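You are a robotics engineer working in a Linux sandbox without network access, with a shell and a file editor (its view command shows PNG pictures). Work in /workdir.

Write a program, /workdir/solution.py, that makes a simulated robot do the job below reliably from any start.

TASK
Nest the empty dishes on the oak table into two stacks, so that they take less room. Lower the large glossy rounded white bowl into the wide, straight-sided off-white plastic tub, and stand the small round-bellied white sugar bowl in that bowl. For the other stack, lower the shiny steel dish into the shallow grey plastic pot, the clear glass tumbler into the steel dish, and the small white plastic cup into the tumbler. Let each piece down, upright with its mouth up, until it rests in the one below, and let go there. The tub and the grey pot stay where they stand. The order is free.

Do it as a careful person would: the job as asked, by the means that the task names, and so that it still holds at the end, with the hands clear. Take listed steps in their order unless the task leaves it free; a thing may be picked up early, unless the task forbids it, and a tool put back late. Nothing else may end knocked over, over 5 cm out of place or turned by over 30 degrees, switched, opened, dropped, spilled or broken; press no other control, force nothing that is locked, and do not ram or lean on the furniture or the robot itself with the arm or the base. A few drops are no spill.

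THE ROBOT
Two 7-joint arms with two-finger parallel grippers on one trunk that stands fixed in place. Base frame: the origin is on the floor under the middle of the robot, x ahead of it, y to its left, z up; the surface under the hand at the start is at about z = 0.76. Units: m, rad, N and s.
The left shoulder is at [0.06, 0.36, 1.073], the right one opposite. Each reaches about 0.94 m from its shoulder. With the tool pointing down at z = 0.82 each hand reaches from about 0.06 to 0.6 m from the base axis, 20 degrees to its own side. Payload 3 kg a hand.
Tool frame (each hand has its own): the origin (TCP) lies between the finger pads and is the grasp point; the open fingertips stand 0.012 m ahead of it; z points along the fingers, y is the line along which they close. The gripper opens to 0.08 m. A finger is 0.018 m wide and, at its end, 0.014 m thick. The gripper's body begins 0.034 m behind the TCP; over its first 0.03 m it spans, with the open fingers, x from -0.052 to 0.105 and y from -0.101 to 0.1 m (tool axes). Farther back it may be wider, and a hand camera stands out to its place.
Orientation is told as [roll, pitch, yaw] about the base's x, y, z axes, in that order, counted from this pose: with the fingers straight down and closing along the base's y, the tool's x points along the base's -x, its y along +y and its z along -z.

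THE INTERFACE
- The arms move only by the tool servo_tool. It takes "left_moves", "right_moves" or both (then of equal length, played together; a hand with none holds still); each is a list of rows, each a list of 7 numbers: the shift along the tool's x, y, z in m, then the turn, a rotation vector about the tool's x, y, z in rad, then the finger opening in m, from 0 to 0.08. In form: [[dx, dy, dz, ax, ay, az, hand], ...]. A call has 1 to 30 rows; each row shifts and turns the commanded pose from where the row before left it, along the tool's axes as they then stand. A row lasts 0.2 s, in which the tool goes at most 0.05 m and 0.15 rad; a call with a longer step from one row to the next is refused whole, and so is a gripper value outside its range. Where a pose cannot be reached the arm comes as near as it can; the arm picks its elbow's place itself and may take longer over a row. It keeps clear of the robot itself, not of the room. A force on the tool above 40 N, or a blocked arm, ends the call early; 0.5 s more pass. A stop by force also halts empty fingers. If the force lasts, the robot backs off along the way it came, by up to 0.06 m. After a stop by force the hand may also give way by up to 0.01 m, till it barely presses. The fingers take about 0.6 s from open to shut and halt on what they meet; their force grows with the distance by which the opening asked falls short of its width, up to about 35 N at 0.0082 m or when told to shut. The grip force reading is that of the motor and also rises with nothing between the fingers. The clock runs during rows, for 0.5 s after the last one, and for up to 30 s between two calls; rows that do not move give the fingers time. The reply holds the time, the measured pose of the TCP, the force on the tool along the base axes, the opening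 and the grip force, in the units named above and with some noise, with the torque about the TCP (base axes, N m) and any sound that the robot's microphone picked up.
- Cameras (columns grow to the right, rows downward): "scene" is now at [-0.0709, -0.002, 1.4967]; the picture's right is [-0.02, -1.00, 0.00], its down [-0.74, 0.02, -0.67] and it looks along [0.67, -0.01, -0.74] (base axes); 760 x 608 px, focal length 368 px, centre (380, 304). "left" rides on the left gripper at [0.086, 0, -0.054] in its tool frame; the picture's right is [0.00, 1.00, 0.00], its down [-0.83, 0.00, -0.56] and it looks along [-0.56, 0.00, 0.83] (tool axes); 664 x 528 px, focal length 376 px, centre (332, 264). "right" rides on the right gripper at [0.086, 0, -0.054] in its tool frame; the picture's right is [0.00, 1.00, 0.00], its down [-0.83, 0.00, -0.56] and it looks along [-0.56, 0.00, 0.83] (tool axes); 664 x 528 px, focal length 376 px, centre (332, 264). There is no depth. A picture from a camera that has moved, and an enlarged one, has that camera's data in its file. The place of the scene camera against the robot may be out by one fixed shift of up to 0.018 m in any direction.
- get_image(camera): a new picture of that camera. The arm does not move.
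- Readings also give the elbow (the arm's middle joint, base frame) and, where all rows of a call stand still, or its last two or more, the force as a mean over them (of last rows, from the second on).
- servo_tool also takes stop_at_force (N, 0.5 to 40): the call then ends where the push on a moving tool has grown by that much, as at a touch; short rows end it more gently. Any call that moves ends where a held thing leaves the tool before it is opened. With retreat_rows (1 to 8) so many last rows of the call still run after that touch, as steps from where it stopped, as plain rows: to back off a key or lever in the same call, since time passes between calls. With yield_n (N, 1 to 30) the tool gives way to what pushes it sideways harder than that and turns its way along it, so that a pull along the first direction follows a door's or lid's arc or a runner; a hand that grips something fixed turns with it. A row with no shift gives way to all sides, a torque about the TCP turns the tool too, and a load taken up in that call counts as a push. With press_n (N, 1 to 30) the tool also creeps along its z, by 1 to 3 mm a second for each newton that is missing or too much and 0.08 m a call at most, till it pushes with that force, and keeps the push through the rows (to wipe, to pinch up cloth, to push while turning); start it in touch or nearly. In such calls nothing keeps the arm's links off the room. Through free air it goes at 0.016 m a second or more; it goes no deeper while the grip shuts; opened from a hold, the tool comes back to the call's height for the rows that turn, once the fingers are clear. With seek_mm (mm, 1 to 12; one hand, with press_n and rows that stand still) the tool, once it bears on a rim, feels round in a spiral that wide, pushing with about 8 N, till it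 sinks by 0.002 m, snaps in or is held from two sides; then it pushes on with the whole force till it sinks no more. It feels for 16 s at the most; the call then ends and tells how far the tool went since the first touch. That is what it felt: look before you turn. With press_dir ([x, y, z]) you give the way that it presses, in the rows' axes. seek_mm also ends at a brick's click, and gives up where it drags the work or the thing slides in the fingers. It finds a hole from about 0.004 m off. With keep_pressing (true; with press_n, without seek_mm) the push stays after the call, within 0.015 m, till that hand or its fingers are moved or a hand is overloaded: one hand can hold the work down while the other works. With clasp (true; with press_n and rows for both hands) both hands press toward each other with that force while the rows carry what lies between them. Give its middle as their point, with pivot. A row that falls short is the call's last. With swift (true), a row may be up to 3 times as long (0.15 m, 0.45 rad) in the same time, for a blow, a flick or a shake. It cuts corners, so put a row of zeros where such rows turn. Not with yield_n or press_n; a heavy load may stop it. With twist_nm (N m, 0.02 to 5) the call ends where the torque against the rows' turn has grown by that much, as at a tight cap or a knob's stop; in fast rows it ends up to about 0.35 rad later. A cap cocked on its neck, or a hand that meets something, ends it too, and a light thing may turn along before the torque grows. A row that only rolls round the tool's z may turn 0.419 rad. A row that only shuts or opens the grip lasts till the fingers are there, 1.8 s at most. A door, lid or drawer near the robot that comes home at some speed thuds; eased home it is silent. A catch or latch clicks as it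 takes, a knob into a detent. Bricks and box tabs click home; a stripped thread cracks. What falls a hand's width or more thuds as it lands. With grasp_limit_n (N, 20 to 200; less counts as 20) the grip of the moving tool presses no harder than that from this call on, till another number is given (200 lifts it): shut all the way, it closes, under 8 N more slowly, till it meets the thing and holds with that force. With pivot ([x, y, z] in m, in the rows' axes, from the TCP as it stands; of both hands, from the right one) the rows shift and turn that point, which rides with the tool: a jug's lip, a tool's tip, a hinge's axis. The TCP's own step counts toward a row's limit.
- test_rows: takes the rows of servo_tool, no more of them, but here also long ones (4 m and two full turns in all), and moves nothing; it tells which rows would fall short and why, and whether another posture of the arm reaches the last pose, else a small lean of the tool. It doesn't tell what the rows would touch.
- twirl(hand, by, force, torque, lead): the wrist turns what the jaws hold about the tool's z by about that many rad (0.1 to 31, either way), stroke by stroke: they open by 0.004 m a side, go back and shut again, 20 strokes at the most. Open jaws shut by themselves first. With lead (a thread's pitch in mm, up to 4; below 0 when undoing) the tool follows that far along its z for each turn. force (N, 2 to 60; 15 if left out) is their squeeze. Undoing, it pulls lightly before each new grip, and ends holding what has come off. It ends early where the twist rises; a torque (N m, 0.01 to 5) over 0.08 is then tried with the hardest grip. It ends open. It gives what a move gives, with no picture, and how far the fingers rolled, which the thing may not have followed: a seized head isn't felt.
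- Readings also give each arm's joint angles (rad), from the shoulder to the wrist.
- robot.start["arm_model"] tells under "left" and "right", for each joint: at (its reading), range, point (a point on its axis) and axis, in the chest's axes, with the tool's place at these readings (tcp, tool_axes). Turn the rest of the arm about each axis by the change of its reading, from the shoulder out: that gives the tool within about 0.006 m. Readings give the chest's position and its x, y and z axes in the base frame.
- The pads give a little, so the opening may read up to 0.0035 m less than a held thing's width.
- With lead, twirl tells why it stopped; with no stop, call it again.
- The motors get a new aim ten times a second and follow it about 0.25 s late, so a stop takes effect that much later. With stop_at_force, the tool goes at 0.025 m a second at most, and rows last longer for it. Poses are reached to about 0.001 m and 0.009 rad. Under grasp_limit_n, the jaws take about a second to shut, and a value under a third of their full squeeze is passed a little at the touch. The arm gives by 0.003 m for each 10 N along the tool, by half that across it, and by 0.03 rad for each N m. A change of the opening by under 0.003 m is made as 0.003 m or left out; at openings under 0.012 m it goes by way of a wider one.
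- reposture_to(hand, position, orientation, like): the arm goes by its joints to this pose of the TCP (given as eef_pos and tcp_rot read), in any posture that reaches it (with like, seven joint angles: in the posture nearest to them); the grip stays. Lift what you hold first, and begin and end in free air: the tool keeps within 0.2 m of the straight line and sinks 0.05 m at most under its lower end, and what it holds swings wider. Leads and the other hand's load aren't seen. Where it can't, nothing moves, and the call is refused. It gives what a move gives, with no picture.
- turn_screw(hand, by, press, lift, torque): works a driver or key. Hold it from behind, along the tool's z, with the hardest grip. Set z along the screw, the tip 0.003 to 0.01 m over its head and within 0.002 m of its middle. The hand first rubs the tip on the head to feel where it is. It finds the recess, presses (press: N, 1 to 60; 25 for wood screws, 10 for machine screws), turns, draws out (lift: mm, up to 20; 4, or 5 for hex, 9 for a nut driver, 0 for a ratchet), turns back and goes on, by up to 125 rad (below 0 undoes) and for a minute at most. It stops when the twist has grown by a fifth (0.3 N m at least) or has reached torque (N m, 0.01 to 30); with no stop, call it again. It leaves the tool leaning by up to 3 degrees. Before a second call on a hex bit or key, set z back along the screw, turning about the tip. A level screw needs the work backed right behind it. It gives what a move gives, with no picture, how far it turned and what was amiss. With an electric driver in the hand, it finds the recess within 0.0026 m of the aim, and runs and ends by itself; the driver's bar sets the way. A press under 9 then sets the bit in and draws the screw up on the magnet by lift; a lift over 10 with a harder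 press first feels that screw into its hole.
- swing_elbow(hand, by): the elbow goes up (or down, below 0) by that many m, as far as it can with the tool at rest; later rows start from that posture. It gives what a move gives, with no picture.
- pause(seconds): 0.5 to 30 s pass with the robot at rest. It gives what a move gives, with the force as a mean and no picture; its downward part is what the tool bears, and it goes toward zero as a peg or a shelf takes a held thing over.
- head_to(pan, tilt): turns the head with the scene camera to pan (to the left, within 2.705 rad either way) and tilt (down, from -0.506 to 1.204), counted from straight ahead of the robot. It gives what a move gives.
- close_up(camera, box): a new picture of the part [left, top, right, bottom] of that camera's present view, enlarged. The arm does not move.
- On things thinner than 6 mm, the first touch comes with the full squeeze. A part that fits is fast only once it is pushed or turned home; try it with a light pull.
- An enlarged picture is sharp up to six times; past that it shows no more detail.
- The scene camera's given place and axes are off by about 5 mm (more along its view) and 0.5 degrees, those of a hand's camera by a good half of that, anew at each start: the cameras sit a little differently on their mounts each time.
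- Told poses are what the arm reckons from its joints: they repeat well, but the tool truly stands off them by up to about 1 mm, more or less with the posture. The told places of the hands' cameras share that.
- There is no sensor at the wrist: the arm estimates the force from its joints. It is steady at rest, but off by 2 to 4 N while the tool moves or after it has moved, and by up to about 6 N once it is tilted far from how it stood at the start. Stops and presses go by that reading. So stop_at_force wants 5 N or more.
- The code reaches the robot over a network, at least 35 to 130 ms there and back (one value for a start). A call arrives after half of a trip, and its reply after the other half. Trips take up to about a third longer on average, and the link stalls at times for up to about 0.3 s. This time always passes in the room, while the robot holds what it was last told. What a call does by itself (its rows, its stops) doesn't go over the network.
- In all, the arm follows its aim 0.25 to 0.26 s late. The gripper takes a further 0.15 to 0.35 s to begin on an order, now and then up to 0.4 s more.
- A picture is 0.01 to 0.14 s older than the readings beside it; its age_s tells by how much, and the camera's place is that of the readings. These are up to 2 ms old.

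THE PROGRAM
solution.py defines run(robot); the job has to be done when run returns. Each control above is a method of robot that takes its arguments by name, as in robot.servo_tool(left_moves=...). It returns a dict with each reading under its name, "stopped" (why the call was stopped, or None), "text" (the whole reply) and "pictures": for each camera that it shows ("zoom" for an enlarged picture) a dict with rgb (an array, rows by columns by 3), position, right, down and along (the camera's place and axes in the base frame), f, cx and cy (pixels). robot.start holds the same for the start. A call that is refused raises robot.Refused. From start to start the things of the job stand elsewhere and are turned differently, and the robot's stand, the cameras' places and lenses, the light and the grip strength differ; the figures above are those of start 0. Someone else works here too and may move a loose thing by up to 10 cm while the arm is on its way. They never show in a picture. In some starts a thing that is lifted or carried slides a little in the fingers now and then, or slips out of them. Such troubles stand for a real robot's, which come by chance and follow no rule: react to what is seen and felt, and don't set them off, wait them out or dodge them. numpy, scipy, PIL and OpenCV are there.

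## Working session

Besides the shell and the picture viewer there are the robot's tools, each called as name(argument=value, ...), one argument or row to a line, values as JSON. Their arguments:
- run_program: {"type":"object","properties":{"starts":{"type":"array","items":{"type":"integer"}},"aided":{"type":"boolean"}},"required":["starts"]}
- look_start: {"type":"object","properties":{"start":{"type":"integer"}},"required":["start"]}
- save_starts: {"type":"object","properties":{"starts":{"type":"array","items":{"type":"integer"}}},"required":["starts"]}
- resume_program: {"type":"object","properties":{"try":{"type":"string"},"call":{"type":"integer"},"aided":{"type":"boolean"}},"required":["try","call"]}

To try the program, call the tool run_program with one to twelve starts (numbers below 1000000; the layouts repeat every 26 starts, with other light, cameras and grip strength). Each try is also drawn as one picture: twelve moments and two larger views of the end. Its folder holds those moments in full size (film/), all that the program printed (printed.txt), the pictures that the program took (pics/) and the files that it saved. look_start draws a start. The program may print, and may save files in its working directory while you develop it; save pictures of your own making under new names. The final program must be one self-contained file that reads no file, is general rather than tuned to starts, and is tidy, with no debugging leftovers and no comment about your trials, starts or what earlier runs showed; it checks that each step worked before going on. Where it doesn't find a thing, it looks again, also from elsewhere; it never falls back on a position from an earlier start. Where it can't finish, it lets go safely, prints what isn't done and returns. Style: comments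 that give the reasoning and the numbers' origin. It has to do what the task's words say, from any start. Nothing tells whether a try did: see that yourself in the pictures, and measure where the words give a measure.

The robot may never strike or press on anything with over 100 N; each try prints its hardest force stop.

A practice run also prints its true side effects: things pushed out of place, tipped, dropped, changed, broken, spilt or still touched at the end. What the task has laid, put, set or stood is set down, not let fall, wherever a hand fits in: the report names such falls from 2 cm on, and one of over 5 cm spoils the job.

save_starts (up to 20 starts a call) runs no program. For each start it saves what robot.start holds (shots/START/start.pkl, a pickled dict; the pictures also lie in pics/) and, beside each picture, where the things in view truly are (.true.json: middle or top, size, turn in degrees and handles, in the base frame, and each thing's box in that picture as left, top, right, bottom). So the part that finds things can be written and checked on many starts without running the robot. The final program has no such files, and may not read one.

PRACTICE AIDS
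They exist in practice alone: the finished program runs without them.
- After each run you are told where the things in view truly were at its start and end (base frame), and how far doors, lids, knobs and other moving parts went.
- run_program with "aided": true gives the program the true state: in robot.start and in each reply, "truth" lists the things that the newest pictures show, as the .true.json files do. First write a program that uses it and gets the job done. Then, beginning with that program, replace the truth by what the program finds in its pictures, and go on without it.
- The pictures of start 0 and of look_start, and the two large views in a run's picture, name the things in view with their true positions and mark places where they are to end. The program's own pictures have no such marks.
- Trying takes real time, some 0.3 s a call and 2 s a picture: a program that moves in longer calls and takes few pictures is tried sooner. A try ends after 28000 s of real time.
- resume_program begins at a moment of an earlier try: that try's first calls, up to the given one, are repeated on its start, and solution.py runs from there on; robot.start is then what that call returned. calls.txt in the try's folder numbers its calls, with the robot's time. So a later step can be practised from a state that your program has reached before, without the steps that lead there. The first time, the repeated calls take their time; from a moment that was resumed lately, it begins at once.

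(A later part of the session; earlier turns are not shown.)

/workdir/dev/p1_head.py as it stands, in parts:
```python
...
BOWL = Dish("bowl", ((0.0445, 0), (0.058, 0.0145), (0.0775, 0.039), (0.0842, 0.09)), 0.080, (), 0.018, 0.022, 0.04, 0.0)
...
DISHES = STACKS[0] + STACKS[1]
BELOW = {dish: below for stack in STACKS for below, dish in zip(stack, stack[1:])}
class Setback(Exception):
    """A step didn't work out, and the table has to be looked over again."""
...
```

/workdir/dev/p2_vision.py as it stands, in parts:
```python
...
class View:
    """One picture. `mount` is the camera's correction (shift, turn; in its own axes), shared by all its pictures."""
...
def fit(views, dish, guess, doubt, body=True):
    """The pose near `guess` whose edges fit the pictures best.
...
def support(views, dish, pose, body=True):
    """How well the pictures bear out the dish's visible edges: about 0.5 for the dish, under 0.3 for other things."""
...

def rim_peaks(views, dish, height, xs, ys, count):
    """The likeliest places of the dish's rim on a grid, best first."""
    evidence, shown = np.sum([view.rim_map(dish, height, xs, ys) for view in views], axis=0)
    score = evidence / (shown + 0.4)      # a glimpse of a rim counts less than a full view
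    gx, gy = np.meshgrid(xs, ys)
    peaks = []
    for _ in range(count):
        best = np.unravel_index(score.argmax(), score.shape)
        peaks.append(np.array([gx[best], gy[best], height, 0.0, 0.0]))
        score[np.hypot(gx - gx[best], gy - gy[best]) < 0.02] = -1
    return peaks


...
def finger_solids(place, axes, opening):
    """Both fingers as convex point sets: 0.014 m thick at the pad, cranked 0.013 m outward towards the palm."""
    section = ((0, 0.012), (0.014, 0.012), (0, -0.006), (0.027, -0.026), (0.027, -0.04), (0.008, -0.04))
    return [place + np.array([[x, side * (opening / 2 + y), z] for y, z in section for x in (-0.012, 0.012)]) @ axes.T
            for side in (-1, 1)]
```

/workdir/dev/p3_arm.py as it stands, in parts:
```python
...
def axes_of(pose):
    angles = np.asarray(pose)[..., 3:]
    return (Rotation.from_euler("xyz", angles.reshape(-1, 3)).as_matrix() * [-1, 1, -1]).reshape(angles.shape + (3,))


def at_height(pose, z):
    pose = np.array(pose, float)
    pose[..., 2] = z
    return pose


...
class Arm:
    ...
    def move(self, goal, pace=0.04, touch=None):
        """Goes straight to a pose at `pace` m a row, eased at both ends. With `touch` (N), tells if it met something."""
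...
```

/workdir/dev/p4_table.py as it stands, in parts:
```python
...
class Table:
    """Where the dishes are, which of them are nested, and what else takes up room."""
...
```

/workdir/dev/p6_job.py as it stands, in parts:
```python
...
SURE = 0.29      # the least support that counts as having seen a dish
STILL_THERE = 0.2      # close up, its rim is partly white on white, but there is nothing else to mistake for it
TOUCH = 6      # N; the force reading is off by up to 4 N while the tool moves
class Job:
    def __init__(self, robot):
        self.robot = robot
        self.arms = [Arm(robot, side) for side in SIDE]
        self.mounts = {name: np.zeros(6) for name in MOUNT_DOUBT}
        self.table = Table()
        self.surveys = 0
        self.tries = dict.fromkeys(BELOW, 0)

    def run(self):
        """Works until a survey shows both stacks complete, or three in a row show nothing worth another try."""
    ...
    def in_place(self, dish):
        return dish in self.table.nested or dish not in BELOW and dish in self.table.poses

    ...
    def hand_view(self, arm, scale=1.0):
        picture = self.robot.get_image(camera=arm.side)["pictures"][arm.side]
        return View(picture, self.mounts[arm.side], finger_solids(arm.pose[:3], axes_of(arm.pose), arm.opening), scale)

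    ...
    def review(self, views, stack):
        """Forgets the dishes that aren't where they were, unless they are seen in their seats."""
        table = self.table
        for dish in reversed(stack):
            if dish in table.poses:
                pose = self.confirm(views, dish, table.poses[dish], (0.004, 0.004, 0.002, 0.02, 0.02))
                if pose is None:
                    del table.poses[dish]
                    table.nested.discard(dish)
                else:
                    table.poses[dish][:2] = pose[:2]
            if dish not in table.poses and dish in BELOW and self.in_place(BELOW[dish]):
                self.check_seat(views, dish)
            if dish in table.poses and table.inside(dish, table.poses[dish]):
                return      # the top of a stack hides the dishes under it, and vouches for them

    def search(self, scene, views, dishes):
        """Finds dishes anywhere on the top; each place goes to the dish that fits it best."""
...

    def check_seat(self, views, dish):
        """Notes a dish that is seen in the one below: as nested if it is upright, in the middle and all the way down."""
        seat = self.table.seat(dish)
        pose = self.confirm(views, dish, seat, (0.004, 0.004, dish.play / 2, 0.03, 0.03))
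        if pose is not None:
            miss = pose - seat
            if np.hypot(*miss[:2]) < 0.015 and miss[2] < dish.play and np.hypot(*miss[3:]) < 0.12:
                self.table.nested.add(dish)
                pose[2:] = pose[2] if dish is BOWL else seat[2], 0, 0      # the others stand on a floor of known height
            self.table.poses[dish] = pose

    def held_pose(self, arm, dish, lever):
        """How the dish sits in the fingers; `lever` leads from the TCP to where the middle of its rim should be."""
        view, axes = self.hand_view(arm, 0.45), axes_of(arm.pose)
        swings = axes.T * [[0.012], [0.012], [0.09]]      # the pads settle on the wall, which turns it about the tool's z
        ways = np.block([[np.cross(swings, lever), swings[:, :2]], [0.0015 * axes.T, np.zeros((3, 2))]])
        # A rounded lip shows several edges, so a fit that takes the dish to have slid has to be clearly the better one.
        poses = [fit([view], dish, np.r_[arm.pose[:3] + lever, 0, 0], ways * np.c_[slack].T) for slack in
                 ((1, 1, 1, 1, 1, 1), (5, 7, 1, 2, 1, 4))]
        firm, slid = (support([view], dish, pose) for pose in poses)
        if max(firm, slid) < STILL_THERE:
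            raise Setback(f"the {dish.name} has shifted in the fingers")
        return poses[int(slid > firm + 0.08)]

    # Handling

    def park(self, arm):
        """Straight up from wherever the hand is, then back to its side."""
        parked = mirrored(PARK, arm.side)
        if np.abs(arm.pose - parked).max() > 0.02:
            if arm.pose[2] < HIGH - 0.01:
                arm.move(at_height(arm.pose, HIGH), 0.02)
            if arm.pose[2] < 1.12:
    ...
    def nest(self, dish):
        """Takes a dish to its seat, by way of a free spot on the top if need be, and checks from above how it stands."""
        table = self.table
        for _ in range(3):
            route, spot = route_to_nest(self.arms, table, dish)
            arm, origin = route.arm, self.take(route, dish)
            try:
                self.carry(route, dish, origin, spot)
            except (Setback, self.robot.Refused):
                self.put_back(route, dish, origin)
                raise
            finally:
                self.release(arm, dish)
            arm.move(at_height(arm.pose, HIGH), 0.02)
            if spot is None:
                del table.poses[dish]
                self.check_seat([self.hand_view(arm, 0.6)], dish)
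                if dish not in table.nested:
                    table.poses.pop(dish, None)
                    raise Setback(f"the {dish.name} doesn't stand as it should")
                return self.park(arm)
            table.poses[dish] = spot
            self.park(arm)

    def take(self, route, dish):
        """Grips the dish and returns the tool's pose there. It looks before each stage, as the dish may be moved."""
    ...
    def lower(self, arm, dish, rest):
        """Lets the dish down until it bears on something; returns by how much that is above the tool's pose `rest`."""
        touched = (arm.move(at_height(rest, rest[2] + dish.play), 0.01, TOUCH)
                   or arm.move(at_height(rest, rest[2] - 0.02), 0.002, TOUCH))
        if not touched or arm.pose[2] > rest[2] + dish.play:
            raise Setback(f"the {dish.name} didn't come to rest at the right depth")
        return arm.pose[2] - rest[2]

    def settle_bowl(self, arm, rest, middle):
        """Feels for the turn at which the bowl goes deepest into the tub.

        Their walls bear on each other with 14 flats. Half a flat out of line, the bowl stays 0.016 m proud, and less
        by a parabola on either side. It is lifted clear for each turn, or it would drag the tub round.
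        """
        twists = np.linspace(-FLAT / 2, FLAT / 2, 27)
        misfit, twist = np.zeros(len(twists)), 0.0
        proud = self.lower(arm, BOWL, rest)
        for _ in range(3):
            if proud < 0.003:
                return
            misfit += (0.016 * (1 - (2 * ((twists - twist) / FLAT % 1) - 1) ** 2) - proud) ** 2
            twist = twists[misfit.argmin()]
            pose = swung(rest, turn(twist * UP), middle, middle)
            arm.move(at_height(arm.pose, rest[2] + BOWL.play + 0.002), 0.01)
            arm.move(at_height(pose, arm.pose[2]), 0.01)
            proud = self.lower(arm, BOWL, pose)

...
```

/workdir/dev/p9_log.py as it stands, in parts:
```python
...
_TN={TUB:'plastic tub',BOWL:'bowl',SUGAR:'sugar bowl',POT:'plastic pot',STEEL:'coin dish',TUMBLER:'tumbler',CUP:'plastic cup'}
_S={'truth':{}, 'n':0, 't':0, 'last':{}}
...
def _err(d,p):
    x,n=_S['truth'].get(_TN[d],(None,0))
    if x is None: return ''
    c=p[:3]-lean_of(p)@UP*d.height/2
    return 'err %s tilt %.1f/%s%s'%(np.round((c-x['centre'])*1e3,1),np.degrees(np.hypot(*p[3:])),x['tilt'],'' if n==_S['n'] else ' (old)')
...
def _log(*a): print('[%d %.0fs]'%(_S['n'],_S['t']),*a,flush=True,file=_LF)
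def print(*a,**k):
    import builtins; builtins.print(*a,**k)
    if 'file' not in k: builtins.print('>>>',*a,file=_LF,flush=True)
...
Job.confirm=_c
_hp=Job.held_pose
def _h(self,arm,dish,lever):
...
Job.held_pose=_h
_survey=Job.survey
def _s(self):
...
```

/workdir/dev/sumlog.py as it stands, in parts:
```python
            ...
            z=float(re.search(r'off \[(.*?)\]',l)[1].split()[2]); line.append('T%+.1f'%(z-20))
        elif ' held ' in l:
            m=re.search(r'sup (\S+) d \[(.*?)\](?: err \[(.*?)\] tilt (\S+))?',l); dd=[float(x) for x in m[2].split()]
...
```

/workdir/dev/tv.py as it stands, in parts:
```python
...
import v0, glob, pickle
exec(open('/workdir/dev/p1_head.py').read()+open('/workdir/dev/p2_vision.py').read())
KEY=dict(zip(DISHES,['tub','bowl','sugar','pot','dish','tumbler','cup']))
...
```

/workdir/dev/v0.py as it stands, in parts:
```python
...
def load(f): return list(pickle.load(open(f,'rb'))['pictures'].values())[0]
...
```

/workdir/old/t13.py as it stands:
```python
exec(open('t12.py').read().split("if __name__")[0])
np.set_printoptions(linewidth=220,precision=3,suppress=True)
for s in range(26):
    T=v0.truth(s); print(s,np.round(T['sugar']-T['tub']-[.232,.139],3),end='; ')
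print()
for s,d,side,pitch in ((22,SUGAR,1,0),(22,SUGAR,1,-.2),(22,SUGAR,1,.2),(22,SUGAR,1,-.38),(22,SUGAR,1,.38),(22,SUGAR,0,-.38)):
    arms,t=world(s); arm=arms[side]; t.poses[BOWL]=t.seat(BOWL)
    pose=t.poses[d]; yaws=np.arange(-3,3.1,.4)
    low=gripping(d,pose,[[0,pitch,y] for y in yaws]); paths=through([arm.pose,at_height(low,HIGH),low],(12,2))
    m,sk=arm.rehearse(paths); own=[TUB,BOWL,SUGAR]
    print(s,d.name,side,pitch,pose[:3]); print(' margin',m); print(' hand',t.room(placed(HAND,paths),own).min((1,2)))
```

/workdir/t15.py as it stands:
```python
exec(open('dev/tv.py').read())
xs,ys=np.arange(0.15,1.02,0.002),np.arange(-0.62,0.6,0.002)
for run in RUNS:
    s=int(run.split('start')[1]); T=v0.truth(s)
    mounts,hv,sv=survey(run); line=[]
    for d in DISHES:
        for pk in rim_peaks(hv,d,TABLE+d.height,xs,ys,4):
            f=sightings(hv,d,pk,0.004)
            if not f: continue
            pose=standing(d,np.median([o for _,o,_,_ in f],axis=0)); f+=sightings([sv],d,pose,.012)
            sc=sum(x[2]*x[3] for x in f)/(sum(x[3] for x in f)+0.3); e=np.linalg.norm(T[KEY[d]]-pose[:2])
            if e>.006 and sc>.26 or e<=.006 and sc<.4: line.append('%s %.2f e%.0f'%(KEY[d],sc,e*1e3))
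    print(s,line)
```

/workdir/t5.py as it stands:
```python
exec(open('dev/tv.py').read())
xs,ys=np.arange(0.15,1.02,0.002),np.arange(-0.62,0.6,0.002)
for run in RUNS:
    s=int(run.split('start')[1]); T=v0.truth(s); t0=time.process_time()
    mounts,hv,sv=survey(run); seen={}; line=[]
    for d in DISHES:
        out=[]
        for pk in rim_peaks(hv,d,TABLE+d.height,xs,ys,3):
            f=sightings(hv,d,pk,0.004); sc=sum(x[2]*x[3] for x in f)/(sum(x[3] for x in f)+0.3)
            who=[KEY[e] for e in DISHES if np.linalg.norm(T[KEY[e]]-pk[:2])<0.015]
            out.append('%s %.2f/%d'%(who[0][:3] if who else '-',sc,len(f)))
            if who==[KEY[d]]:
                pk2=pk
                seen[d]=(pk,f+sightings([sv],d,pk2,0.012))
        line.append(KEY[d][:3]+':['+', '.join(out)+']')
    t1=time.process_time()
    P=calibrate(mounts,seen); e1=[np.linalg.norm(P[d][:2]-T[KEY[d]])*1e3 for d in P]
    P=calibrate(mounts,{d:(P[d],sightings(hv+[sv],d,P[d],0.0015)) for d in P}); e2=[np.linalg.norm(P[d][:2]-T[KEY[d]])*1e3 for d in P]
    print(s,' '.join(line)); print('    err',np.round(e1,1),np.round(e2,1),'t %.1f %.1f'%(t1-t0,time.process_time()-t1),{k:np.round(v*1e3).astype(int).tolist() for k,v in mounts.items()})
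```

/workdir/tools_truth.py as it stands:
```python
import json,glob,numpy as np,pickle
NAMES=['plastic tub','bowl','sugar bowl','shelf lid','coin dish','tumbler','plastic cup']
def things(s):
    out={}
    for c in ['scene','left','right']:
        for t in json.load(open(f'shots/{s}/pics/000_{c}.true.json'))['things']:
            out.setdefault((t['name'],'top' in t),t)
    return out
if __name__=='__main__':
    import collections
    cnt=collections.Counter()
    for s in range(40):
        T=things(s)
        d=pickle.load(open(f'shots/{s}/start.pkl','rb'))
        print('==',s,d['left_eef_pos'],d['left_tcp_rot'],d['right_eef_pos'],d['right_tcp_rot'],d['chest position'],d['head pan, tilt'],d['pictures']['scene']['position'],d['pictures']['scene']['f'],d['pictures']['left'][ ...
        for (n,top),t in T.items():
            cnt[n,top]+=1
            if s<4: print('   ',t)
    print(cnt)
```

```bash
cd /workdir && sed -n 1,45p runs/016_start211/log.txt | cut -c1-220; echo ...; grep -n "ROUTE bowl" runs/016_start211/log.txt; sed -n '/\[148 .*ROUTE bowl/,/ROUTE sugar/p' runs/016_start211/log.txt | cut -c1-220
```

```text
[26 38s] survey {'scene': [2, 6, -3, 3, -7, 0], 'left': [-2, -1, 5, 5, 0, 7], 'right': [-1, 0, 1, 1, 2, 5]} nested [] missing []
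[26 38s]     bowl [ 0.4969 -0.0495  0.85  ] err [ 0.9  0.5 -0. ] tilt 0.0/0 (old)
[26 38s]     sugar bowl [0.7081 0.1879 0.825 ] err [1.1 0.9 0.5] tilt 0.0/0 (old)
[26 38s]     tub [ 0.4297 -0.2897  0.835 ] err [0.7 0.3 0. ] tilt 0.0/0 (old)
[26 38s]     grey pot [0.51   0.1532 0.8   ] err [1.  1.2 0. ] tilt 0.0/0 (old)
[26 38s]     tumbler [0.5389 0.29   0.852 ] err [ 0.9  1.  -0. ] tilt 0.0/0 (old)
[26 38s]     cup [0.2717 0.3008 0.85  ] err [ 0.7  0.8 -0. ] tilt 0.0/0 (old)
[26 38s]     steel dish [0.7173 0.475  0.7955] err [ 1.3  2.  -0.3] tilt 0.0/0 (old)
[27 38s] ROUTE bowl left [-0.135  0.     0.   ] 0.0 lift 0.860 cost 0.01 None 1.3s [-0.021 -0.497 -0.166  2.265 -0.119  1.616 -0.15 ]
[28 50s]   grip 0.04 -> 0.04 0.1 F [-1.0, -1.1, -0.3]
[30 55s]   move l [ 0.497  0.031  0.97  -0.135  0.     0.   ] off [-0.7  0.   0.7] F [0.1, -0.2, 1.5] op 0.04 
[31 55s]   confirm bowl 1 sup 0.58 shown 1.00 d [-0.   0.2  0.6  0.   0. ] err [0.8 0.7 0.6] tilt 0.0/0 
[32 60s]   move l [ 0.497  0.031  0.867 -0.135  0.     0.   ] off [ 0.5 -0.8  0.3] F [-1.1, -4.1, 3.9] op 0.04 
[33 60s]   confirm bowl 1 sup 0.51 shown 0.42 d [-0.5 -0.4  1.9  0.   0. ] err [0.4 0.3 1.9] tilt 0.0/0 
[34 62s]   move l [ 0.496  0.031  0.842 -0.135  0.     0.   ] off [ 0.1  0.4 -0.3] F [0.5, -2.4, 0.9] op 0.04 
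[35 63s]   grip 0.0 -> 0.004 43.8 F [0.3, -1.4, 0.3]
[36 65s]   move l [ 0.496  0.031  0.942 -0.135  0.     0.   ] off [0.  0.2 0.2] F [-1.0, -2.6, -5.9] op 0.004 
[37 68s]   move l [ 0.43  -0.209  0.942 -0.135  0.     0.   ] off [-0.3  0.2 -1. ] F [-1.4, -0.5, -3.1] op 0.004 
[38 68s]   held bowl sup 0.51 d [ -7.4   1.3  -0.4   0.  -16.9] err [ 0.6 -0.3 -1.8] tilt 1.0/2
[38 68s]   held bowl sup 0.50 d [ -7.4   0.9  -1.2   3.4 -15.6] err [ 0.5 -0.5 -2.5] tilt 0.9/2
[39 68s]   confirm tub 1 sup 0.41 shown 0.35 d [-0.  -0.1  0.   0.   0. ] err [ 0.7  0.2 -0.5] tilt 0.0/0 
[40 70s]   move l [ 0.437 -0.21   0.941 -0.131 -0.003 -0.002] off [-0.3 -0.5  0.8] F [-2.7, -0.9, -4.3] op 0.004 
[41 72s]   move l [ 0.437 -0.21   0.883 -0.131 -0.003 -0.002] off [0.5 0.4 8.3] F [-0.3, -2.4, -2.4] op 0.004 TOUCH
[42 74s]   move l [ 0.438 -0.21   0.942 -0.131 -0.003  0.   ] off [-0.7 -0.1  0.4] F [0.2, -3.3, -2.6] op 0.004 
[43 78s]   move l [ 0.496  0.031  0.942 -0.135  0.     0.   ] off [ 1.2  0.7 -0.5] F [-0.3, -2.7, -1.7] op 0.004 
[45 86s]   move l [ 0.498  0.032  0.822 -0.136  0.004 -0.002] off [ 0.4 -0.3 20.1] F [-1.0, -0.5, -0.7] op 0.004 TOUCH
[46 87s]   move l [ 0.498  0.031  0.844 -0.136  0.004 -0.002] off [-0.1 -1.1 -0.4] F [-0.7, -0.3, -1.1] op 0.004 
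[47 88s]   grip 0.04 -> 0.04 0.1 F [-1.4, -2.0, -2.4]
>>> Looking again: the bowl didn't come to rest at the right depth.
[48 90s]   move l [ 0.498  0.03   0.97  -0.136  0.004 -0.002] off [-0.4  0.5 -0.6] F [0.4, -1.2, -1.4] op 0.04 
[70 124s]   confirm sugar bowl 9 sup 0.49 shown 1.00 d [ -0.6  -0.4  -0.1  19.6 -13.3] err [1.  1.2 0.5] tilt 1.4/0 (old) 
[70 124s]   confirm bowl 9 sup 0.54 shown 0.00 d [-4.5  0.8 -0.2  7.3 -2.4] err [ 1.   0.5 -0.2] tilt 0.4/0 (old) 
[70 124s]   confirm tub 9 sup 0.49 shown 0.00 d [0. 0. 0. 0. 0.] err [0.7 0.2 0. ] tilt 0.0/0 (old) 
[70 124s]   confirm cup 9 sup 0.45 shown 0.03 d [ 0.3  0.1  0.4 -2.1  1.4] err [1.  0.8 0.4] tilt 0.1/0 (old) 
[70 124s]   confirm tumbler 9 sup 0.45 shown 1.00 d [ 0.   0.1 -0.   1.3 -1.3] err [ 0.9  1.2 -0. ] tilt 0.1/0 (old) 
[70 124s]   confirm steel dish 9 sup 0.42 shown 0.64 d [-0.9 -1.1  0.5 14.5 -4.1] err [0.5 1.2 0.2] tilt 0.9/0 (old) 
[70 124s]   confirm grey pot 9 sup 0.49 shown 0.68 d [-0.1 -0.  -0.3  4.7 -1.5] err [ 0.9  1.3 -0.3] tilt 0.3/0 (old) 
[70 124s] survey {'scene': [2, 6, -3, 3, -7, 0], 'left': [-2, -1, 5, 5, 0, 7], 'right': [-1, 0, 1, 1, 2, 5]} nested [] missing []
[70 124s]     bowl [ 0.4919 -0.0488  0.85  ] err [ 0.9  0.2 -0. ] tilt 0.0/0 (old)
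[70 124s]     sugar bowl [0.7076 0.1875 0.825 ] err [0.6 0.5 0.5] tilt 0.0/0 (old)
[70 124s]     tub [ 0.4297 -0.2898  0.835 ] err [0.7 0.2 0. ] tilt 0.0/0 (old)
[70 124s]     grey pot [0.5099 0.1532 0.8   ] err [0.9 1.2 0. ] tilt 0.0/0 (old)
[70 124s]     tumbler [0.5389 0.2901 0.852 ] err [ 0.9  1.1 -0. ] tilt 0.0/0 (old)
[70 124s]     cup [0.272  0.3009 0.85  ] err [ 1.   0.9 -0. ] tilt 0.0/0 (old)
[70 124s]     steel dish [0.7164 0.474  0.7955] err [ 0.4  1.  -0.3] tilt 0.0/0 (old)
...
9:[27 38s] ROUTE bowl left [-0.135  0.     0.   ] 0.0 lift 0.860 cost 0.01 None 1.3s [-0.021 -0.497 -0.166  2.265 -0.119  1.616 -0.15 ]
106:[148 280s] ROUTE bowl left [-0.135  0.     0.6  ] 0.0 lift 0.860 cost 0.05 None 1.3s [-0.016 -0.499 -0.171  2.265 -0.115  1.62  -0.14 ]
[148 280s] ROUTE bowl left [-0.135  0.     0.6  ] 0.0 lift 0.860 cost 0.05 None 1.3s [-0.016 -0.499 -0.171  2.265 -0.115  1.62  -0.14 ]
[149 283s]   grip 0.04 -> 0.0398 0.0 F [0.1, -1.4, 0.7]
[151 288s]   move l [ 0.446  0.018  0.97  -0.135  0.     0.6  ] off [1.2 0.1 0.4] F [-0.2, -1.0, 1.5] op 0.0398 
[152 288s]   confirm bowl 1 sup 0.58 shown 1.00 d [-0.3  0.7  0.8  0.   0. ] err [0.6 0.9 0.8] tilt 0.0/0 
[153 293s]   move l [ 0.446  0.018  0.867 -0.135  0.     0.6  ] off [-0.8  0.  -0.8] F [-1.4, -2.7, 1.4] op 0.0398 
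[154 293s]   confirm bowl 1 sup 0.51 shown 0.42 d [-0.2 -0.5  1.7  0.   0. ] err [0.3 0.3 1.7] tilt 0.0/0 
[155 294s]   move l [ 0.446  0.018  0.842 -0.135  0.     0.6  ] off [ 0.2 -0.3  0.6] F [-0.4, -0.4, 1.1] op 0.0398 
[156 296s]   grip 0.0 -> 0.0043 44.3 F [-1.4, -1.7, 1.1]
[157 298s]   move l [ 0.446  0.018  0.942 -0.135  0.     0.6  ] off [-0.4  0.1  0. ] F [-1.1, -2.3, -3.0] op 0.0039 
[158 301s]   move l [ 0.43  -0.209  0.942 -0.135  0.     0.   ] off [ 0.2  0.3 -0.6] F [0.6, -0.7, -2.1] op 0.0039 
[159 301s]   held bowl sup 0.50 d [ 9.3  1.2 -0.7  0.6 19.4] err [ 1.1  0.7 -1.4] tilt 1.1/1
[159 301s]   held bowl sup 0.49 d [ 9.7  0.3 -2.4  1.6 30.2] err [ 1.1 -0.1 -3.1] tilt 1.7/1
[160 301s]   confirm tub 1 sup 0.42 shown 0.45 d [0.1 0.2 0.  0.  0. ] err [ 0.8  0.4 -0.5] tilt 0.0/0 
[161 302s]   move l [ 0.421 -0.21   0.941 -0.134 -0.005 -0.002] off [ 0.1  0.1 -0.1] F [0.6, -2.7, -2.5] op 0.0039 
[162 305s]   move l [ 0.421 -0.21   0.883 -0.134 -0.005 -0.002] off [ 0.8 -0.1  0.2] F [0.0, -1.8, -0.3] op 0.0039 
[163 307s]   move l [ 0.421 -0.21   0.841 -0.134 -0.005 -0.002] off [ 0.7  0.1 36.7] F [0.0, -1.5, -1.0] op 0.0039 TOUCH
[164 308s]   move l [ 0.421 -0.21   0.885 -0.131 -0.005  0.   ] off [-0.2  0.5 -0.4] F [-1.2, -2.6, -4.2] op 0.0039 
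[165 310s]   move l [ 0.439 -0.21   0.884 -0.134 -0.005 -0.226] off [-0.5  0.2  0.6] F [-3.2, -2.2, -1.9] op 0.0039 
[166 311s]   move l [ 0.439 -0.21   0.883 -0.134 -0.005 -0.226] off [ 0.5 -0.7 -0.4] F [-2.0, -1.7, -2.1] op 0.0039 
[167 313s]   move l [ 0.439 -0.21   0.841 -0.134 -0.005 -0.226] off [ 0.7  0.1 30.4] F [-0.4, -2.2, -2.1] op 0.0039 TOUCH
[168 315s]   move l [ 0.439 -0.21   0.885 -0.141 -0.017 -0.227] off [ 0.  -0.2  1.1] F [-2.0, -0.3, -4.0] op 0.0039 
[169 316s]   move l [ 0.433 -0.21   0.886 -0.134 -0.005 -0.157] off [-1.  -0.6 -0.6] F [-0.2, -0.9, -3.4] op 0.0039 
[170 317s]   move l [ 0.433 -0.21   0.883 -0.134 -0.005 -0.157] off [1.1 0.2 0.2] F [0.2, -1.7, -0.3] op 0.0039 
[171 320s]   move l [ 0.433 -0.21   0.841 -0.134 -0.005 -0.157] off [ 0.2 -0.1 28.2] F [0.5, -1.0, 1.4] op 0.0039 TOUCH
[172 321s]   move l [ 0.433 -0.21   0.885 -0.138 -0.01  -0.154] off [0.  0.3 0.1] F [-0.7, -1.1, -0.9] op 0.0039 
[173 322s]   move l [ 0.43  -0.21   0.885 -0.134 -0.005 -0.123] off [ 0.5  0.1 -0.2] F [-0.5, 0.9, -1.4] op 0.0039 
[174 323s]   move l [ 0.43  -0.21   0.883 -0.134 -0.005 -0.123] off [-0.7 -0.1  0.5] F [-1.3, -2.7, -1.0] op 0.0039 
[175 326s]   move l [ 0.43  -0.21   0.841 -0.134 -0.005 -0.123] off [ 0.2 -0.3 31.6] F [-1.1, -2.3, 2.4] op 0.0039 TOUCH
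[176 327s]   move l [ 0.431 -0.21   0.874 -0.136 -0.005 -0.119] off [-0.5  0.7 -0.9] F [-1.1, -2.8, -0.9] op 0.0039 
[177 328s]   grip 0.04 -> 0.0399 0.1 F [-0.3, -0.7, 1.4]
[178 330s]   move l [ 0.43  -0.21   0.97  -0.134 -0.007 -0.119] off [-0.6  0.8  0.7] F [-1.6, -3.0, -1.6] op 0.0399 
[179 330s]   confirm bowl 1 sup 0.49 shown 0.92 d [ 0.3  0.6 11.8 -4.1 14. ] err [ 0.5  0.9 -0.2] tilt 0.8/1 
[182 336s] ROUTE sugar bowl left [ 0.   0.  -0.4] -0.4 lift 0.905 cost 0.18 None 0.9s [-0.197 -0.501 -0.026  2.279 -0.061  1.607 -0.211]
```

```bash
cd /workdir && sed -n '/ROUTE steel/,/ROUTE tumbler/p' runs/016_start215/log.txt | cut -c1-220; sed -n 36,48p runs/016_start211/calls.txt | cut -c1-400
```

```text
[86 145s] ROUTE steel dish right [0.  0.  0.8] 1.2 lift 0.825 cost 0.14 None 1.3s [-0.002 -0.499 -0.182  2.267 -0.124  1.616 -0.141]
[87 152s]   grip 0.044 -> 0.0439 0.1 F [-1.0, 1.9, -0.4]
[89 157s]   move r [0.689 0.089 0.97  0.    0.    0.8  ] off [-0.1 -0.  -0.1] F [-0.9, 0.4, 0.2] op 0.0439 
[90 157s]   confirm steel dish 1 sup 0.59 shown 1.00 d [-0.2  0.3 -0.9  0.   0. ] err [-0.2 -0.5 -1.2] tilt 0.0/0 
[91 164s]   move r [0.689 0.09  0.818 0.    0.    0.8  ] off [-0.4 -0.3  0.5] F [-2.8, 0.1, 1.8] op 0.0439 
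[92 164s]   confirm steel dish 1 sup 0.52 shown 0.73 d [-0.1 -0.4 -0.6  0.   0. ] err [-0.3 -0.9 -0.9] tilt 0.0/0 
[93 166s]   move r [0.689 0.089 0.792 0.    0.    0.8  ] off [ 0.3 -0.3  0.4] F [0.0, 1.9, 0.3] op 0.0439 
[94 171s]   grip 0.078 -> 0.0684 0.1 F [-0.2, 2.1, 0.0]
[95 173s]   move r [0.689 0.089 0.858 0.    0.    0.8  ] off [-0.1  0.2  0.2] F [-0.5, 0.2, -2.0] op 0.0686 
[96 176s]   move r [0.509 0.069 0.858 0.    0.    1.2  ] off [ 0.1 -0.8 -0.5] F [1.0, 1.0, -0.2] op 0.0686 
[97 176s]   held steel dish sup 0.46 d [-0.2 -0.1 -0.1  8.3 -0.7] err [-0.3 -0.6 -0.9] tilt 0.5/0
[97 176s]   held steel dish sup 0.45 d [ -0.3   0.3   0.1  18.6 -10. ] err [-0.2 -0.1 -0.6] tilt 1.2/0
[98 176s]   confirm grey pot 1 sup 0.53 shown 0.48 d [-0.1 -0.1  0.   0.   0. ] err [-0.3 -1.   0. ] tilt 0.0/0 
[99 177s]   move r [ 0.509  0.069  0.857 -0.003 -0.002  1.197] off [-0.2  0.3  0.2] F [-0.9, 1.4, -0.7] op 0.0686 
[100 180s]   move r [ 0.509  0.069  0.803 -0.003 -0.002  1.197] off [0.4 0.8 0.2] F [0.0, 1.9, -0.4] op 0.0689 
[101 182s]   move r [ 0.509  0.069  0.777 -0.003 -0.002  1.197] off [ 0.6  0.6 19.6] F [0.7, 0.1, 1.1] op 0.0689 TOUCH
[102 183s]   move r [ 0.509  0.07   0.798 -0.003  0.     1.197] off [-0.2 -0.1 -0. ] F [-0.5, 0.8, -0.4] op 0.0689 
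[103 184s]   grip 0.044 -> 0.0442 0.1 F [2.0, 0.8, 0.4]
[104 187s]   move r [ 0.509  0.069  0.97  -0.002 -0.002  1.197] off [-1.  -0.4 -0.4] F [-0.6, 1.2, -0.6] op 0.0442 
[105 187s]   confirm steel dish 1 sup 0.48 shown 1.00 d [ 0.8 -2.1  8.4 68.5  3.5] err [-1.5 -1.9  8.2] tilt 3.9/0 
>>> Looking again: the steel dish doesn't stand as it should.
[127 221s]   confirm sugar bowl 9 sup 0.47 shown 0.00 d [ 0.4  0.3  0.1  4.7 -1.8] err [0.2 0.2 0.6] tilt 0.3/0 (old) 
[127 221s]   confirm bowl 9 sup 0.54 shown 0.00 d [ 0.1  0.1  0.7 -4.3 19.6] err [-0.5 -0.6  0.2] tilt 1.1/1 (old) 
[127 221s]   confirm cup 9 sup 0.45 shown 0.84 d [-0.1  0.3  0.3  3.8 -4.4] err [ 0.4 -0.4  0.3] tilt 0.3/0 (old) 
[127 221s]   confirm tumbler 9 sup 0.43 shown 1.00 d [ -0.5   0.3  -0.6   3.9 -10.2] err [ 0.7 -0.3 -0.6] tilt 0.6/0 (old) 
[127 221s]   confirm steel dish 9 sup 0.40 shown 0.46 d [  3.6   1.6  -0.  -20.4  22.1] err [ 0.9  0.2 -0.3] tilt 1.7/0 (old) 
[127 221s] survey {'scene': [-1, -3, 10, 3, -6, 8], 'left': [0, 2, 1, 3, 5, -4], 'right': [0, 0, 0, 2, 0, 5]} nested ['bowl', 'steel dish'] missing []
[127 221s]     tub [ 0.4787 -0.3909  0.835 ] err [ 0.7 -0.9  0. ] tilt 0.0/0 (old)
[127 221s]     grey pot [0.5087 0.069  0.8   ] err [-1.3 -1.   0. ] tilt 0.0/0 (old)
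[127 221s]     tumbler [0.3443 0.3385 0.852 ] err [ 0.3 -0.5 -0. ] tilt 0.0/0 (old)
[127 221s]     cup [0.4742 0.1955 0.85  ] err [ 0.2 -0.5 -0. ] tilt 0.0/0 (old)
[127 221s]     bowl [ 0.4784 -0.3904  0.8684] err [ 0.4 -0.4 -0.6] tilt 0.0/1 (old)
[127 221s]     sugar bowl [ 0.6722 -0.072   0.825 ] err [0.2 0.  0.5] tilt 0.0/0 (old)
[127 221s]     steel dish [0.5123 0.0706 0.7995] err [ 1.3  0.6 -0.3] tilt 0.0/0 (old)
[128 221s] ROUTE tumbler right [0. 0. 0.] 0.0 lift 0.875 cost 0.00 None 1.2s [-0.045 -0.501 -0.148  2.274 -0.11   1.609 -0.157]
36 65.3 s servo_tool
37 68.1 s servo_tool
38 68.1 s get_image
39 68.2 s get_image
40 69.5 s servo_tool
41 72.4 s servo_tool
42 74.0 s servo_tool
43 77.6 s servo_tool
44 84.1 s servo_tool
45 85.8 s servo_tool
46 86.9 s servo_tool
47 88.1 s servo_tool
48 90.5 s servo_tool
```

```bash
cd /workdir && cat dev/t15.py | head -60; ls runs/016_start215/pics | head -30; cat runs/016_start215/pics/$(ls runs/016_start215/pics | grep json | sed -n 5p); nproc; cat build.sh
```

```text
000_left.json
000_left.png
000_right.json
000_right.png
000_scene.json
000_scene.png
005_scene.json
005_scene.png
006_zoom.json
006_zoom.png
008_left.json
008_left.png
010_left.json
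010_left.png
013_left.json
013_left.png
015_left.json
015_left.png
019_right.json
019_right.png
021_right.json
021_right.png
024_right.json
024_right.png
026_right.json
026_right.png
036_right.json
036_right.png
038_right.json
038_right.png
{"position": [-0.0717, 0.0001, 1.4956], "right": [0.0017, -1.0, 0.0], "down": [-0.7521, -0.0012, -0.6591], "along": [0.6591, 0.0011, -0.7521], "f": 461.0, "cx": 365.2, "cy": 306.3, "age_s": 0.046}2
#!/bin/sh
cd /workdir/dev; cat p1_head.py p2_vision.py p3_arm.py p4_table.py p5_plan.py p6_job.py > ../solution.py
[ "$1" = final ] || cat p9_log.py >> ../solution.py
python -m py_compile ../solution.pycat: dev/t15.py: No such file or directory
```

```bash
cd /workdir && ls dev; cat dev/t5.py | head -50; cat dev/v0.py; ls runs/016_start215/pics | grep png | tr '\n' ' '; cat runs/016_start215/pics/006_zoom.json
```

```text
base0.py
cv.py
e1.py
e2.py
e3.py
e4.py
e5.py
kin.py
lib.txt
mont.py
p1_head.py
p2_vision.py
p3_arm.py
p4_table.py
p5_plan.py
p6_job.py
p9_log.py
probe1.py
sumlog.py
t13.py
t14.py
tv.py
v0.py
import cv2, numpy as np
from scipy.spatial.transform import Rotation
TABLE=0.76
SH={
 'tub':dict(prof=[(0.0755,0),(0.083,0.075)],inner=0.080,floor=0.003),
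 'bowl':dict(prof=[(0.0445,0),(0.049,0.007),(0.0785,0.05),(0.084,0.09)],inner=0.080,floor=0.004),
 'sugar':dict(prof=[(0.028,0),(0.029,0.004),(0.0415,0.022),(0.0445,0.033),(0.042,0.045),(0.0365,0.057),(0.038,0.065)],inner=0.034,floor=0.004),
 'pot':dict(prof=[(0.058,0),(0.06,0.04)],inner=0.057,floor=0.004),
 'dish':dict(prof=[(0.0425,0),(0.055,0.036)],inner=0.053,floor=0.002),
 'tumbler':dict(prof=[(0.034,0),(0.04,0.092)],inner=0.0375,floor=0.012),
 'cup':dict(prof=[(0.0245,0),(0.034,0.09)],inner=0.032,floor=0.003)}
TN={'tub':('white tub',True),'bowl':('bowl',False),'sugar':('sugar bowl',False),'pot':('shelf lid',True),'dish':('coin dish',False),'tumbler':('tumbler',False),'cup':('plastic cup',False)}
import pickle,glob,sys
sys.path.insert(0,'/workdir')
from tools_truth import things
def truth(s):
    T=things(s%26); return {k:np.array(T[v].get('centre',T[v].get('top'))[:2]) for k,v in TN.items()}
def load(f): return list(pickle.load(open(f,'rb'))['pictures'].values())[0]
def proj(p,P):
    d=P-p['position']; z=d@p['along']
    return np.stack([d@p['right']/z*p['f']+p['cx']-.5,d@p['down']/z*p['f']+p['cy']-.5],-1)
000_left.png 000_right.png 000_scene.png 005_scene.png 006_zoom.png 008_left.png 010_left.png 013_left.png 015_left.png 019_right.png 021_right.png 024_right.png 026_right.png 036_right.png 038_right.png 046_right.png 047_right.png 066_right.png 075_right.png 078_right.png 083_scene.png 084_zoom.png 086_left.png 088_left.png 091_left.png 093_left.png 097_right.png 099_right.png 102_right.png 104_right.png 111_right.png 114_right.png 120_right.png 121_right.png 129_right.png 132_scene.png 133_zoom.png 135_left.png 137_left.png 139_left.png 142_left.png 145_right.png 147_right.png 149_right.png 152_right.png 159_right.png 161_right.png 167_right.png 168_right.png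 176_right.png 184_right.png 186_right.png 192_right.png 193_right.png 201_right.png 210_right.png 212_right.png 218_right.png 219_right.png 226_right.png 230_scene.png 231_zoom.png 233_left.png 235_left.png 237_left.png 239_left.png 242_right.png 244_right.png 247_right.png 249_right.png {"position": [-0.0717, 0.0001, 1.4956], "right": [0.0017, -1.0, 0.0], "down": [-0.7521, -0.0012, -0.6591], "along": [0.6591, 0.0011, -0.7521], "f": 461.0, "cx": 365.2, "cy": 306.3, "age_s": 0.046}cat: dev/t5.py: No such file or directory
```

```bash
cd /workdir && ls; cat dev/t13.py | head -30; cat t15.py 2>/dev/null | head -40; cat runs/016_start215/pics/008_left.json;  cat runs/016_start215/pics/084_zoom.json; python -c "
from PIL import Image; print(Image.open('runs/016_start215/pics/084_zoom.png').size, Image.open('runs/016_start215/pics/083_scene.png').size)"
```

```text
__pycache__
build.sh
dev
old
pics
runs
shots
solution.py
start0
t10.py
t12.py
t15.py
t5.py
tools_truth.py
import sys; sys.path.insert(0,'/workdir/dev')
from cv import *
np.set_printoptions(precision=1,suppress=True)
T=[]; import os; K=float(os.environ.get('K',1))
for f in sys.argv[2:]:
    v,c=loadc(f,K); d=BY[c['dish']]; t=time.time()
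    p=fit([v],d,c['guess'],np.array(c['doubt']),c['body']); t=time.time()-t
    e=''
    if c['truth']: e=(p[:3]-lean_of(p)@UP*d.height/2-c['truth'][0]['centre'])*1e3, c['truth'][0]['tilt']
    print(f[-22:],'sup %.2f n %d'%(support([v],d,p,c['body']),v.agreement(d,p[None],c['body'])[1].sum()),'tilt',np.degrees(p[3:]),e,'%.2fs'%t)
    im=draw(v,d,p,c['body'],1.2/K); cv2.putText(im,f[-24:],(2,14),0,.5,(255,255,0)); T.append(im)
grid(T,int(sys.argv[1]),'/workdir/pics/a.png')
exec(open('dev/tv.py').read())
xs,ys=np.arange(0.15,1.02,0.002),np.arange(-0.62,0.6,0.002)
for run in RUNS:
    s=int(run.split('start')[1]); T=v0.truth(s)
    mounts,hv,sv=survey(run); line=[]
    for d in DISHES:
        for pk in rim_peaks(hv,d,TABLE+d.height,xs,ys,4):
            f=sightings(hv,d,pk,0.004)
            if not f: continue
            pose=standing(d,np.median([o for _,o,_,_ in f],axis=0)); f+=sightings([sv],d,pose,.012)
            sc=sum(x[2]*x[3] for x in f)/(sum(x[3] for x in f)+0.3); e=np.linalg.norm(T[KEY[d]]-pose[:2])
            if e>.006 and sc>.26 or e<=.006 and sc<.4: line.append('%s %.2f e%.0f'%(KEY[d],sc,e*1e3))
    print(s,line)
{"position": [0.3303, 0.4502, 1.2446], "right": [-0.0021, 1.0, -0.0008], "down": [0.9408, 0.0022, 0.339], "along": [0.339, -0.0001, -0.9408], "f": 376.1, "cx": 332.0, "cy": 264.0, "age_s": 0.033}{"position": [-0.0717, 0.0001, 1.4956], "right": [0.0016, -1.0, 0.0], "down": [-0.752, -0.0012, -0.6591], "along": [0.6591, 0.0011, -0.752], "f": 461.0, "cx": 365.2, "cy": 306.3, "age_s": 0.039}(760, 608) (760, 608)
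```

```bash
cd /workdir && cat > dev/rs.py <<'EOF'
# replay of surveys from a try's pics
import sys,os,re,json,glob,time
for p in 'p1_head p2_vision p3_arm p4_table p5_plan p6_job'.split(): exec(open('/workdir/dev/%s.py'%p).read())
from PIL import Image
BY={d.name:d for d in DISHES}
np.set_printoptions(precision=4,suppress=True,linewidth=200)
def pic(f):
    c=json.load(open(f[:-4]+'.json')); c['rgb']=np.array(Image.open(f).convert('RGB')); return c
def hand(f,mount,opening=.04,scale=1.0):
    c=pic(f); cam=np.column_stack([c['right'],c['down'],c['along']])
    Rtc=np.column_stack([[0,1,0],[-0.8290,0,-0.5592],[-0.5592,0,0.8290]])
    R=cam@Rtc.T; tcp=np.array(c['position'])-R@[0.086,0,-0.054]
    return View(c,mount,finger_solids(tcp,R,opening)+finger_solids(tcp,R,.08),scale)
def surveys(run):
    fs=sorted(glob.glob(run+'/pics/*.png')); out=[]
    L=open(run+'/log.txt').read().split('\n'); idx=[i for i,l in enumerate(L) if '] survey {' in l]
    zs=[i for i,f in enumerate(fs) if f.endswith('zoom.png')]
    for i,z in zip(idx,zs):
        mounts={k:np.array(v)*1e-3 for k,v in eval(re.search(r'\{.*\}',L[i])[0]).items()}
        nested=eval(re.search(r'nested (\[.*?\])',L[i])[1]); poses={}
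        for l in L[i+1:i+8]:
            m=re.search(r'\]     (\w[\w ]*) \[(.*?)\]',l)
            if m: poses[BY[m[1]]]=np.r_[[float(x) for x in m[2].split()],0,0]
        yield mounts,poses,{BY[n] for n in nested},fs[z],fs[z+1:z+9]
def views_of(mounts,zf,hf):
    return [hand(f,mounts['left' if 'left' in f else 'right']) for f in hf],View(pic(zf),mounts['scene'])
EOF
cat > t16.py <<'EOF'
exec(open('dev/rs.py').read())
for run in sorted(glob.glob('runs/016*')):
    for mounts,poses,nested,zf,hf in surveys(run):
        views,scene=views_of(mounts,zf,hf); T=Table(); T.poses=poses; T.nested=nested; line=[]
        for d in BELOW:
            b=BELOW[d]
            if b in nested or b not in BELOW:
                seat=T.seat(d); r=[]
                for doubt in ((0.004,0.004,d.play/2 if d is BOWL else .0007,.005,.005),(0.004,0.004,d.play/2,.03,.03)):
                    p=fit(views+[scene],d,seat,np.array(doubt),False); r.append('%.2f(dz%+.0f)'%(support(views+[scene],d,p,False),(p-seat)[2]*1e3))
                line.append('%s%s %s'%('*' if d in nested else '',d.name[:5],' '.join(r)))
        print(run[-3:],' | '.join(line))
EOF
python t16.py
```

```text
210 bowl 0.40(dz-34) 0.41(dz-33) | steel 0.26(dz-0) 0.29(dz+2)
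210 *bowl 0.48(dz+1) 0.47(dz+1) | *sugar 0.49(dz-0) 0.49(dz-0) | *steel 0.23(dz+1) 0.24(dz+2) | *tumbl 0.31(dz+2) 0.32(dz+4) | *cup 0.39(dz+3) 0.39(dz+3)
211 bowl 0.44(dz-34) 0.45(dz-35) | steel 0.24(dz+1) 0.28(dz-9)
211 bowl 0.44(dz-34) 0.44(dz-35) | steel 0.23(dz+1) 0.29(dz-6)
211 *bowl 0.54(dz+11) 0.54(dz+11) | *sugar 0.55(dz-1) 0.54(dz-1) | *steel 0.22(dz-1) 0.23(dz-0) | *tumbl 0.32(dz+0) 0.32(dz-0) | *cup 0.40(dz+2) 0.39(dz+3)
214 bowl 0.42(dz-33) 0.43(dz-34) | steel 0.22(dz+0) 0.24(dz-2)
214 *bowl 0.49(dz+1) 0.49(dz+2) | sugar 0.02(dz-0) 0.02(dz-8) | steel 0.20(dz+0) 0.26(dz-7)
214 *bowl 0.49(dz+1) 0.50(dz+0) | *sugar 0.49(dz+0) 0.49(dz+0) | *steel 0.23(dz+2) 0.25(dz+5) | *tumbl 0.31(dz+0) 0.31(dz+0) | *cup 0.39(dz+3) 0.39(dz+3)
215 bowl 0.44(dz-34) 0.45(dz-33) | steel 0.23(dz+1) 0.27(dz-7)
215 *bowl 0.50(dz+0) 0.50(dz+1) | sugar 0.01(dz-0) 0.04(dz-15) | steel 0.21(dz+0) 0.29(dz-8)
215 *bowl 0.52(dz+0) 0.51(dz+1) | sugar 0.02(dz+0) 0.02(dz-4) | *steel 0.39(dz+0) 0.39(dz+0) | tumbl 0.05(dz+1) 0.06(dz+2)
215 *bowl 0.52(dz-0) 0.51(dz+1) | *sugar 0.53(dz-0) 0.53(dz-0) | *steel 0.23(dz-2) 0.24(dz-4) | *tumbl 0.35(dz+0) 0.35(dz+1) | *cup 0.41(dz+3) 0.40(dz+2)
216 bowl 0.49(dz-33) 0.50(dz-33) | steel 0.27(dz-1) 0.30(dz+2)
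216 *bowl 0.49(dz+1) 0.49(dz+1) | *sugar 0.52(dz-1) 0.52(dz-1) | *steel 0.20(dz-0) 0.21(dz+2) | *tumbl 0.26(dz+1) 0.33(dz+5) | *cup 0.40(dz+2) 0.40(dz+3)
217 bowl 0.47(dz-34) 0.48(dz-35) | steel 0.23(dz+0) 0.26(dz-3)
217 *bowl 0.51(dz-0) 0.51(dz-1) | *sugar 0.51(dz+0) 0.50(dz+0) | *steel 0.21(dz-3) 0.23(dz-3) | *tumbl 0.35(dz+0) 0.35(dz+0) | *cup 0.47(dz+2) 0.46(dz+3)
```

```bash
cd /workdir && python - <<'EOF'
import re
p='dev/p6_job.py'; s=open(p).read()
def rep(a,b):
    global s
    assert s.count(a)==1,(s.count(a),a); s=s.replace(a,b)
rep("""        self.tries = dict.fromkeys(BELOW, 0)
""","""        self.tries = dict.fromkeys(BELOW, 0)
        self.lifted = set()      # only these can have got into their seats
""")
rep("""            if dish not in table.poses and dish in BELOW and self.in_place(BELOW[dish]):""",
"""            if dish not in table.poses and dish in self.lifted and self.in_place(BELOW[dish]):""")
a=s.index("    def check_seat"); b=s.index("    # Handling")
s=s[:a]+'''    def check_seat(self, views, dish):
        """Notes a dish that is seen in the one below: as nested if it is upright, in the middle and all the way down."""
        seat = self.table.seat(dish)
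        pose, shown = plainest_fit(views, dish, seat, [0.004, 0.004, dish.play / 4, 0.005, 0.005],
                                   [0.004, 0.004, 0.01, 0.05, 0.05], body=False)
        miss = pose - seat
        if shown > SURE and miss[2] > -0.01:      # anything deeper is the rim of the dish below
            if np.hypot(*miss[:2]) < 0.015 and miss[2] < dish.play and np.hypot(*miss[3:]) < 0.12:
                self.table.nested.add(dish)
                pose[2:] = pose[2] if dish is BOWL else seat[2], 0, 0      # the others stand on a floor of known height
            self.table.poses[dish] = pose

    def held_pose(self, arm, dish, lever):
        """How the dish sits in the fingers; `lever` leads from the TCP to where the middle of its rim should be."""
        axes = axes_of(arm.pose)
        swings = axes.T * [[0.012], [0.012], [0.09]]      # the pads settle on the wall, which turns it about the tool's z
        firm = np.block([[np.cross(swings, lever), swings[:, :2]], [0.0015 * axes.T, np.zeros((3, 2))]])
        slid = firm * np.c_[[5, 7, 1, 2, 1, 4]]
        pose, shown = plainest_fit([self.hand_view(arm, 0.45)], dish, np.r_[arm.pose[:3] + lever, 0, 0], firm, slid)
        if shown < STILL_THERE:
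            raise Setback(f"the {dish.name} has shifted in the fingers")
        return pose

'''+s[b:]
rep("""            arm, origin = route.arm, self.take(route, dish)
""","""            arm, origin = route.arm, self.take(route, dish)
            self.lifted.add(dish)
""")
a=s.index("        touched = (arm.move"); b=s.index("    def settle_bowl")
s=s[:a]+'''        arm.move(at_height(rest, rest[2] + dish.play), 0.01, TOUCH + 3)
        # The force reading swings when the arm reverses, so an early touch only counts once it is felt again.
        for _ in range(3):
            before = arm.pose[2]
            touched = arm.move(at_height(rest, rest[2] - 0.02), 0.002, TOUCH)
            proud = arm.pose[2] - rest[2]
            if proud < 0.003 or before - arm.pose[2] < 0.002:
                break
        if not touched or proud > dish.play:
            raise Setback(f"the {dish.name} didn't come to rest at the right depth")
        return proud

'''+s[b:]
open(p,'w').write(s)
p='dev/p2_vision.py'; s=open(p).read()
rep('''def rim_peaks(''','''def plainest_fit(views, dish, guess, narrow, wide, body=True):
    """A pose and its support. Rounded lips show several edges, so the fit with the wider doubt has to win clearly."""
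    poses = [fit(views, dish, guess, np.array(doubt), body) for doubt in (narrow, wide)]
    supports = [support(views, dish, pose, body) for pose in poses]
    pick = int(supports[1] > supports[0] + 0.08)
    return poses[pick], supports[pick]


def rim_peaks(''')
open(p,'w').write(s)
p='dev/p9_log.py'; s=open(p).read()
a=s.index("_hp=Job.held_pose"); b=s.index("_survey=Job.survey")
s=s[:a]+'''_pf=plainest_fit
def plainest_fit(views,d,g,narrow,wide,body=True):
    global fit
    f0=fit
    def spy(views,d,g,w,*a):
        p=f0(views,d,g,w,*a); v=views[0]; tag='held' if body else 'seat'
        _log('  '+tag,d.name,'sup %.2f'%support(views,d,p,body),'d',np.round((p-g)*1e3,1),_err(d,p))
        if len(views)==1: pickle.dump(dict(rgb=v.rgb,seen=v.seen>0,place=v.told_place,axes=v.told_axes,focal=v.focal,centre=v.centre,mount=v.mount.copy(),dish=d.name,guess=g,doubt=w,body=body,pose=p,truth=_S['truth'].get(_TN[d])),open('c%03d_%s_%s.pkl'%(_S['n'],tag,d.name.split()[0]),'wb'))
        return p
    fit=spy
    try: return _pf(views,d,g,narrow,wide,body)
    finally: fit=f0
'''+s[b:]
open(p,'w').write(s)
p='dev/sumlog.py'; s=open(p).read()
rep("""        elif ' held ' in l:""","""        elif '  seat ' in l:
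            m=re.search(r'sup (\\S+) d \\[(.*?)\\]',l); line.append('s%s/%+.0f'%(m[1],float(m[2].split()[2])))
        elif ' held ' in l:""")
open(p,'w').write(s)
EOF
./build.sh && echo ok
```

```text
ok
```

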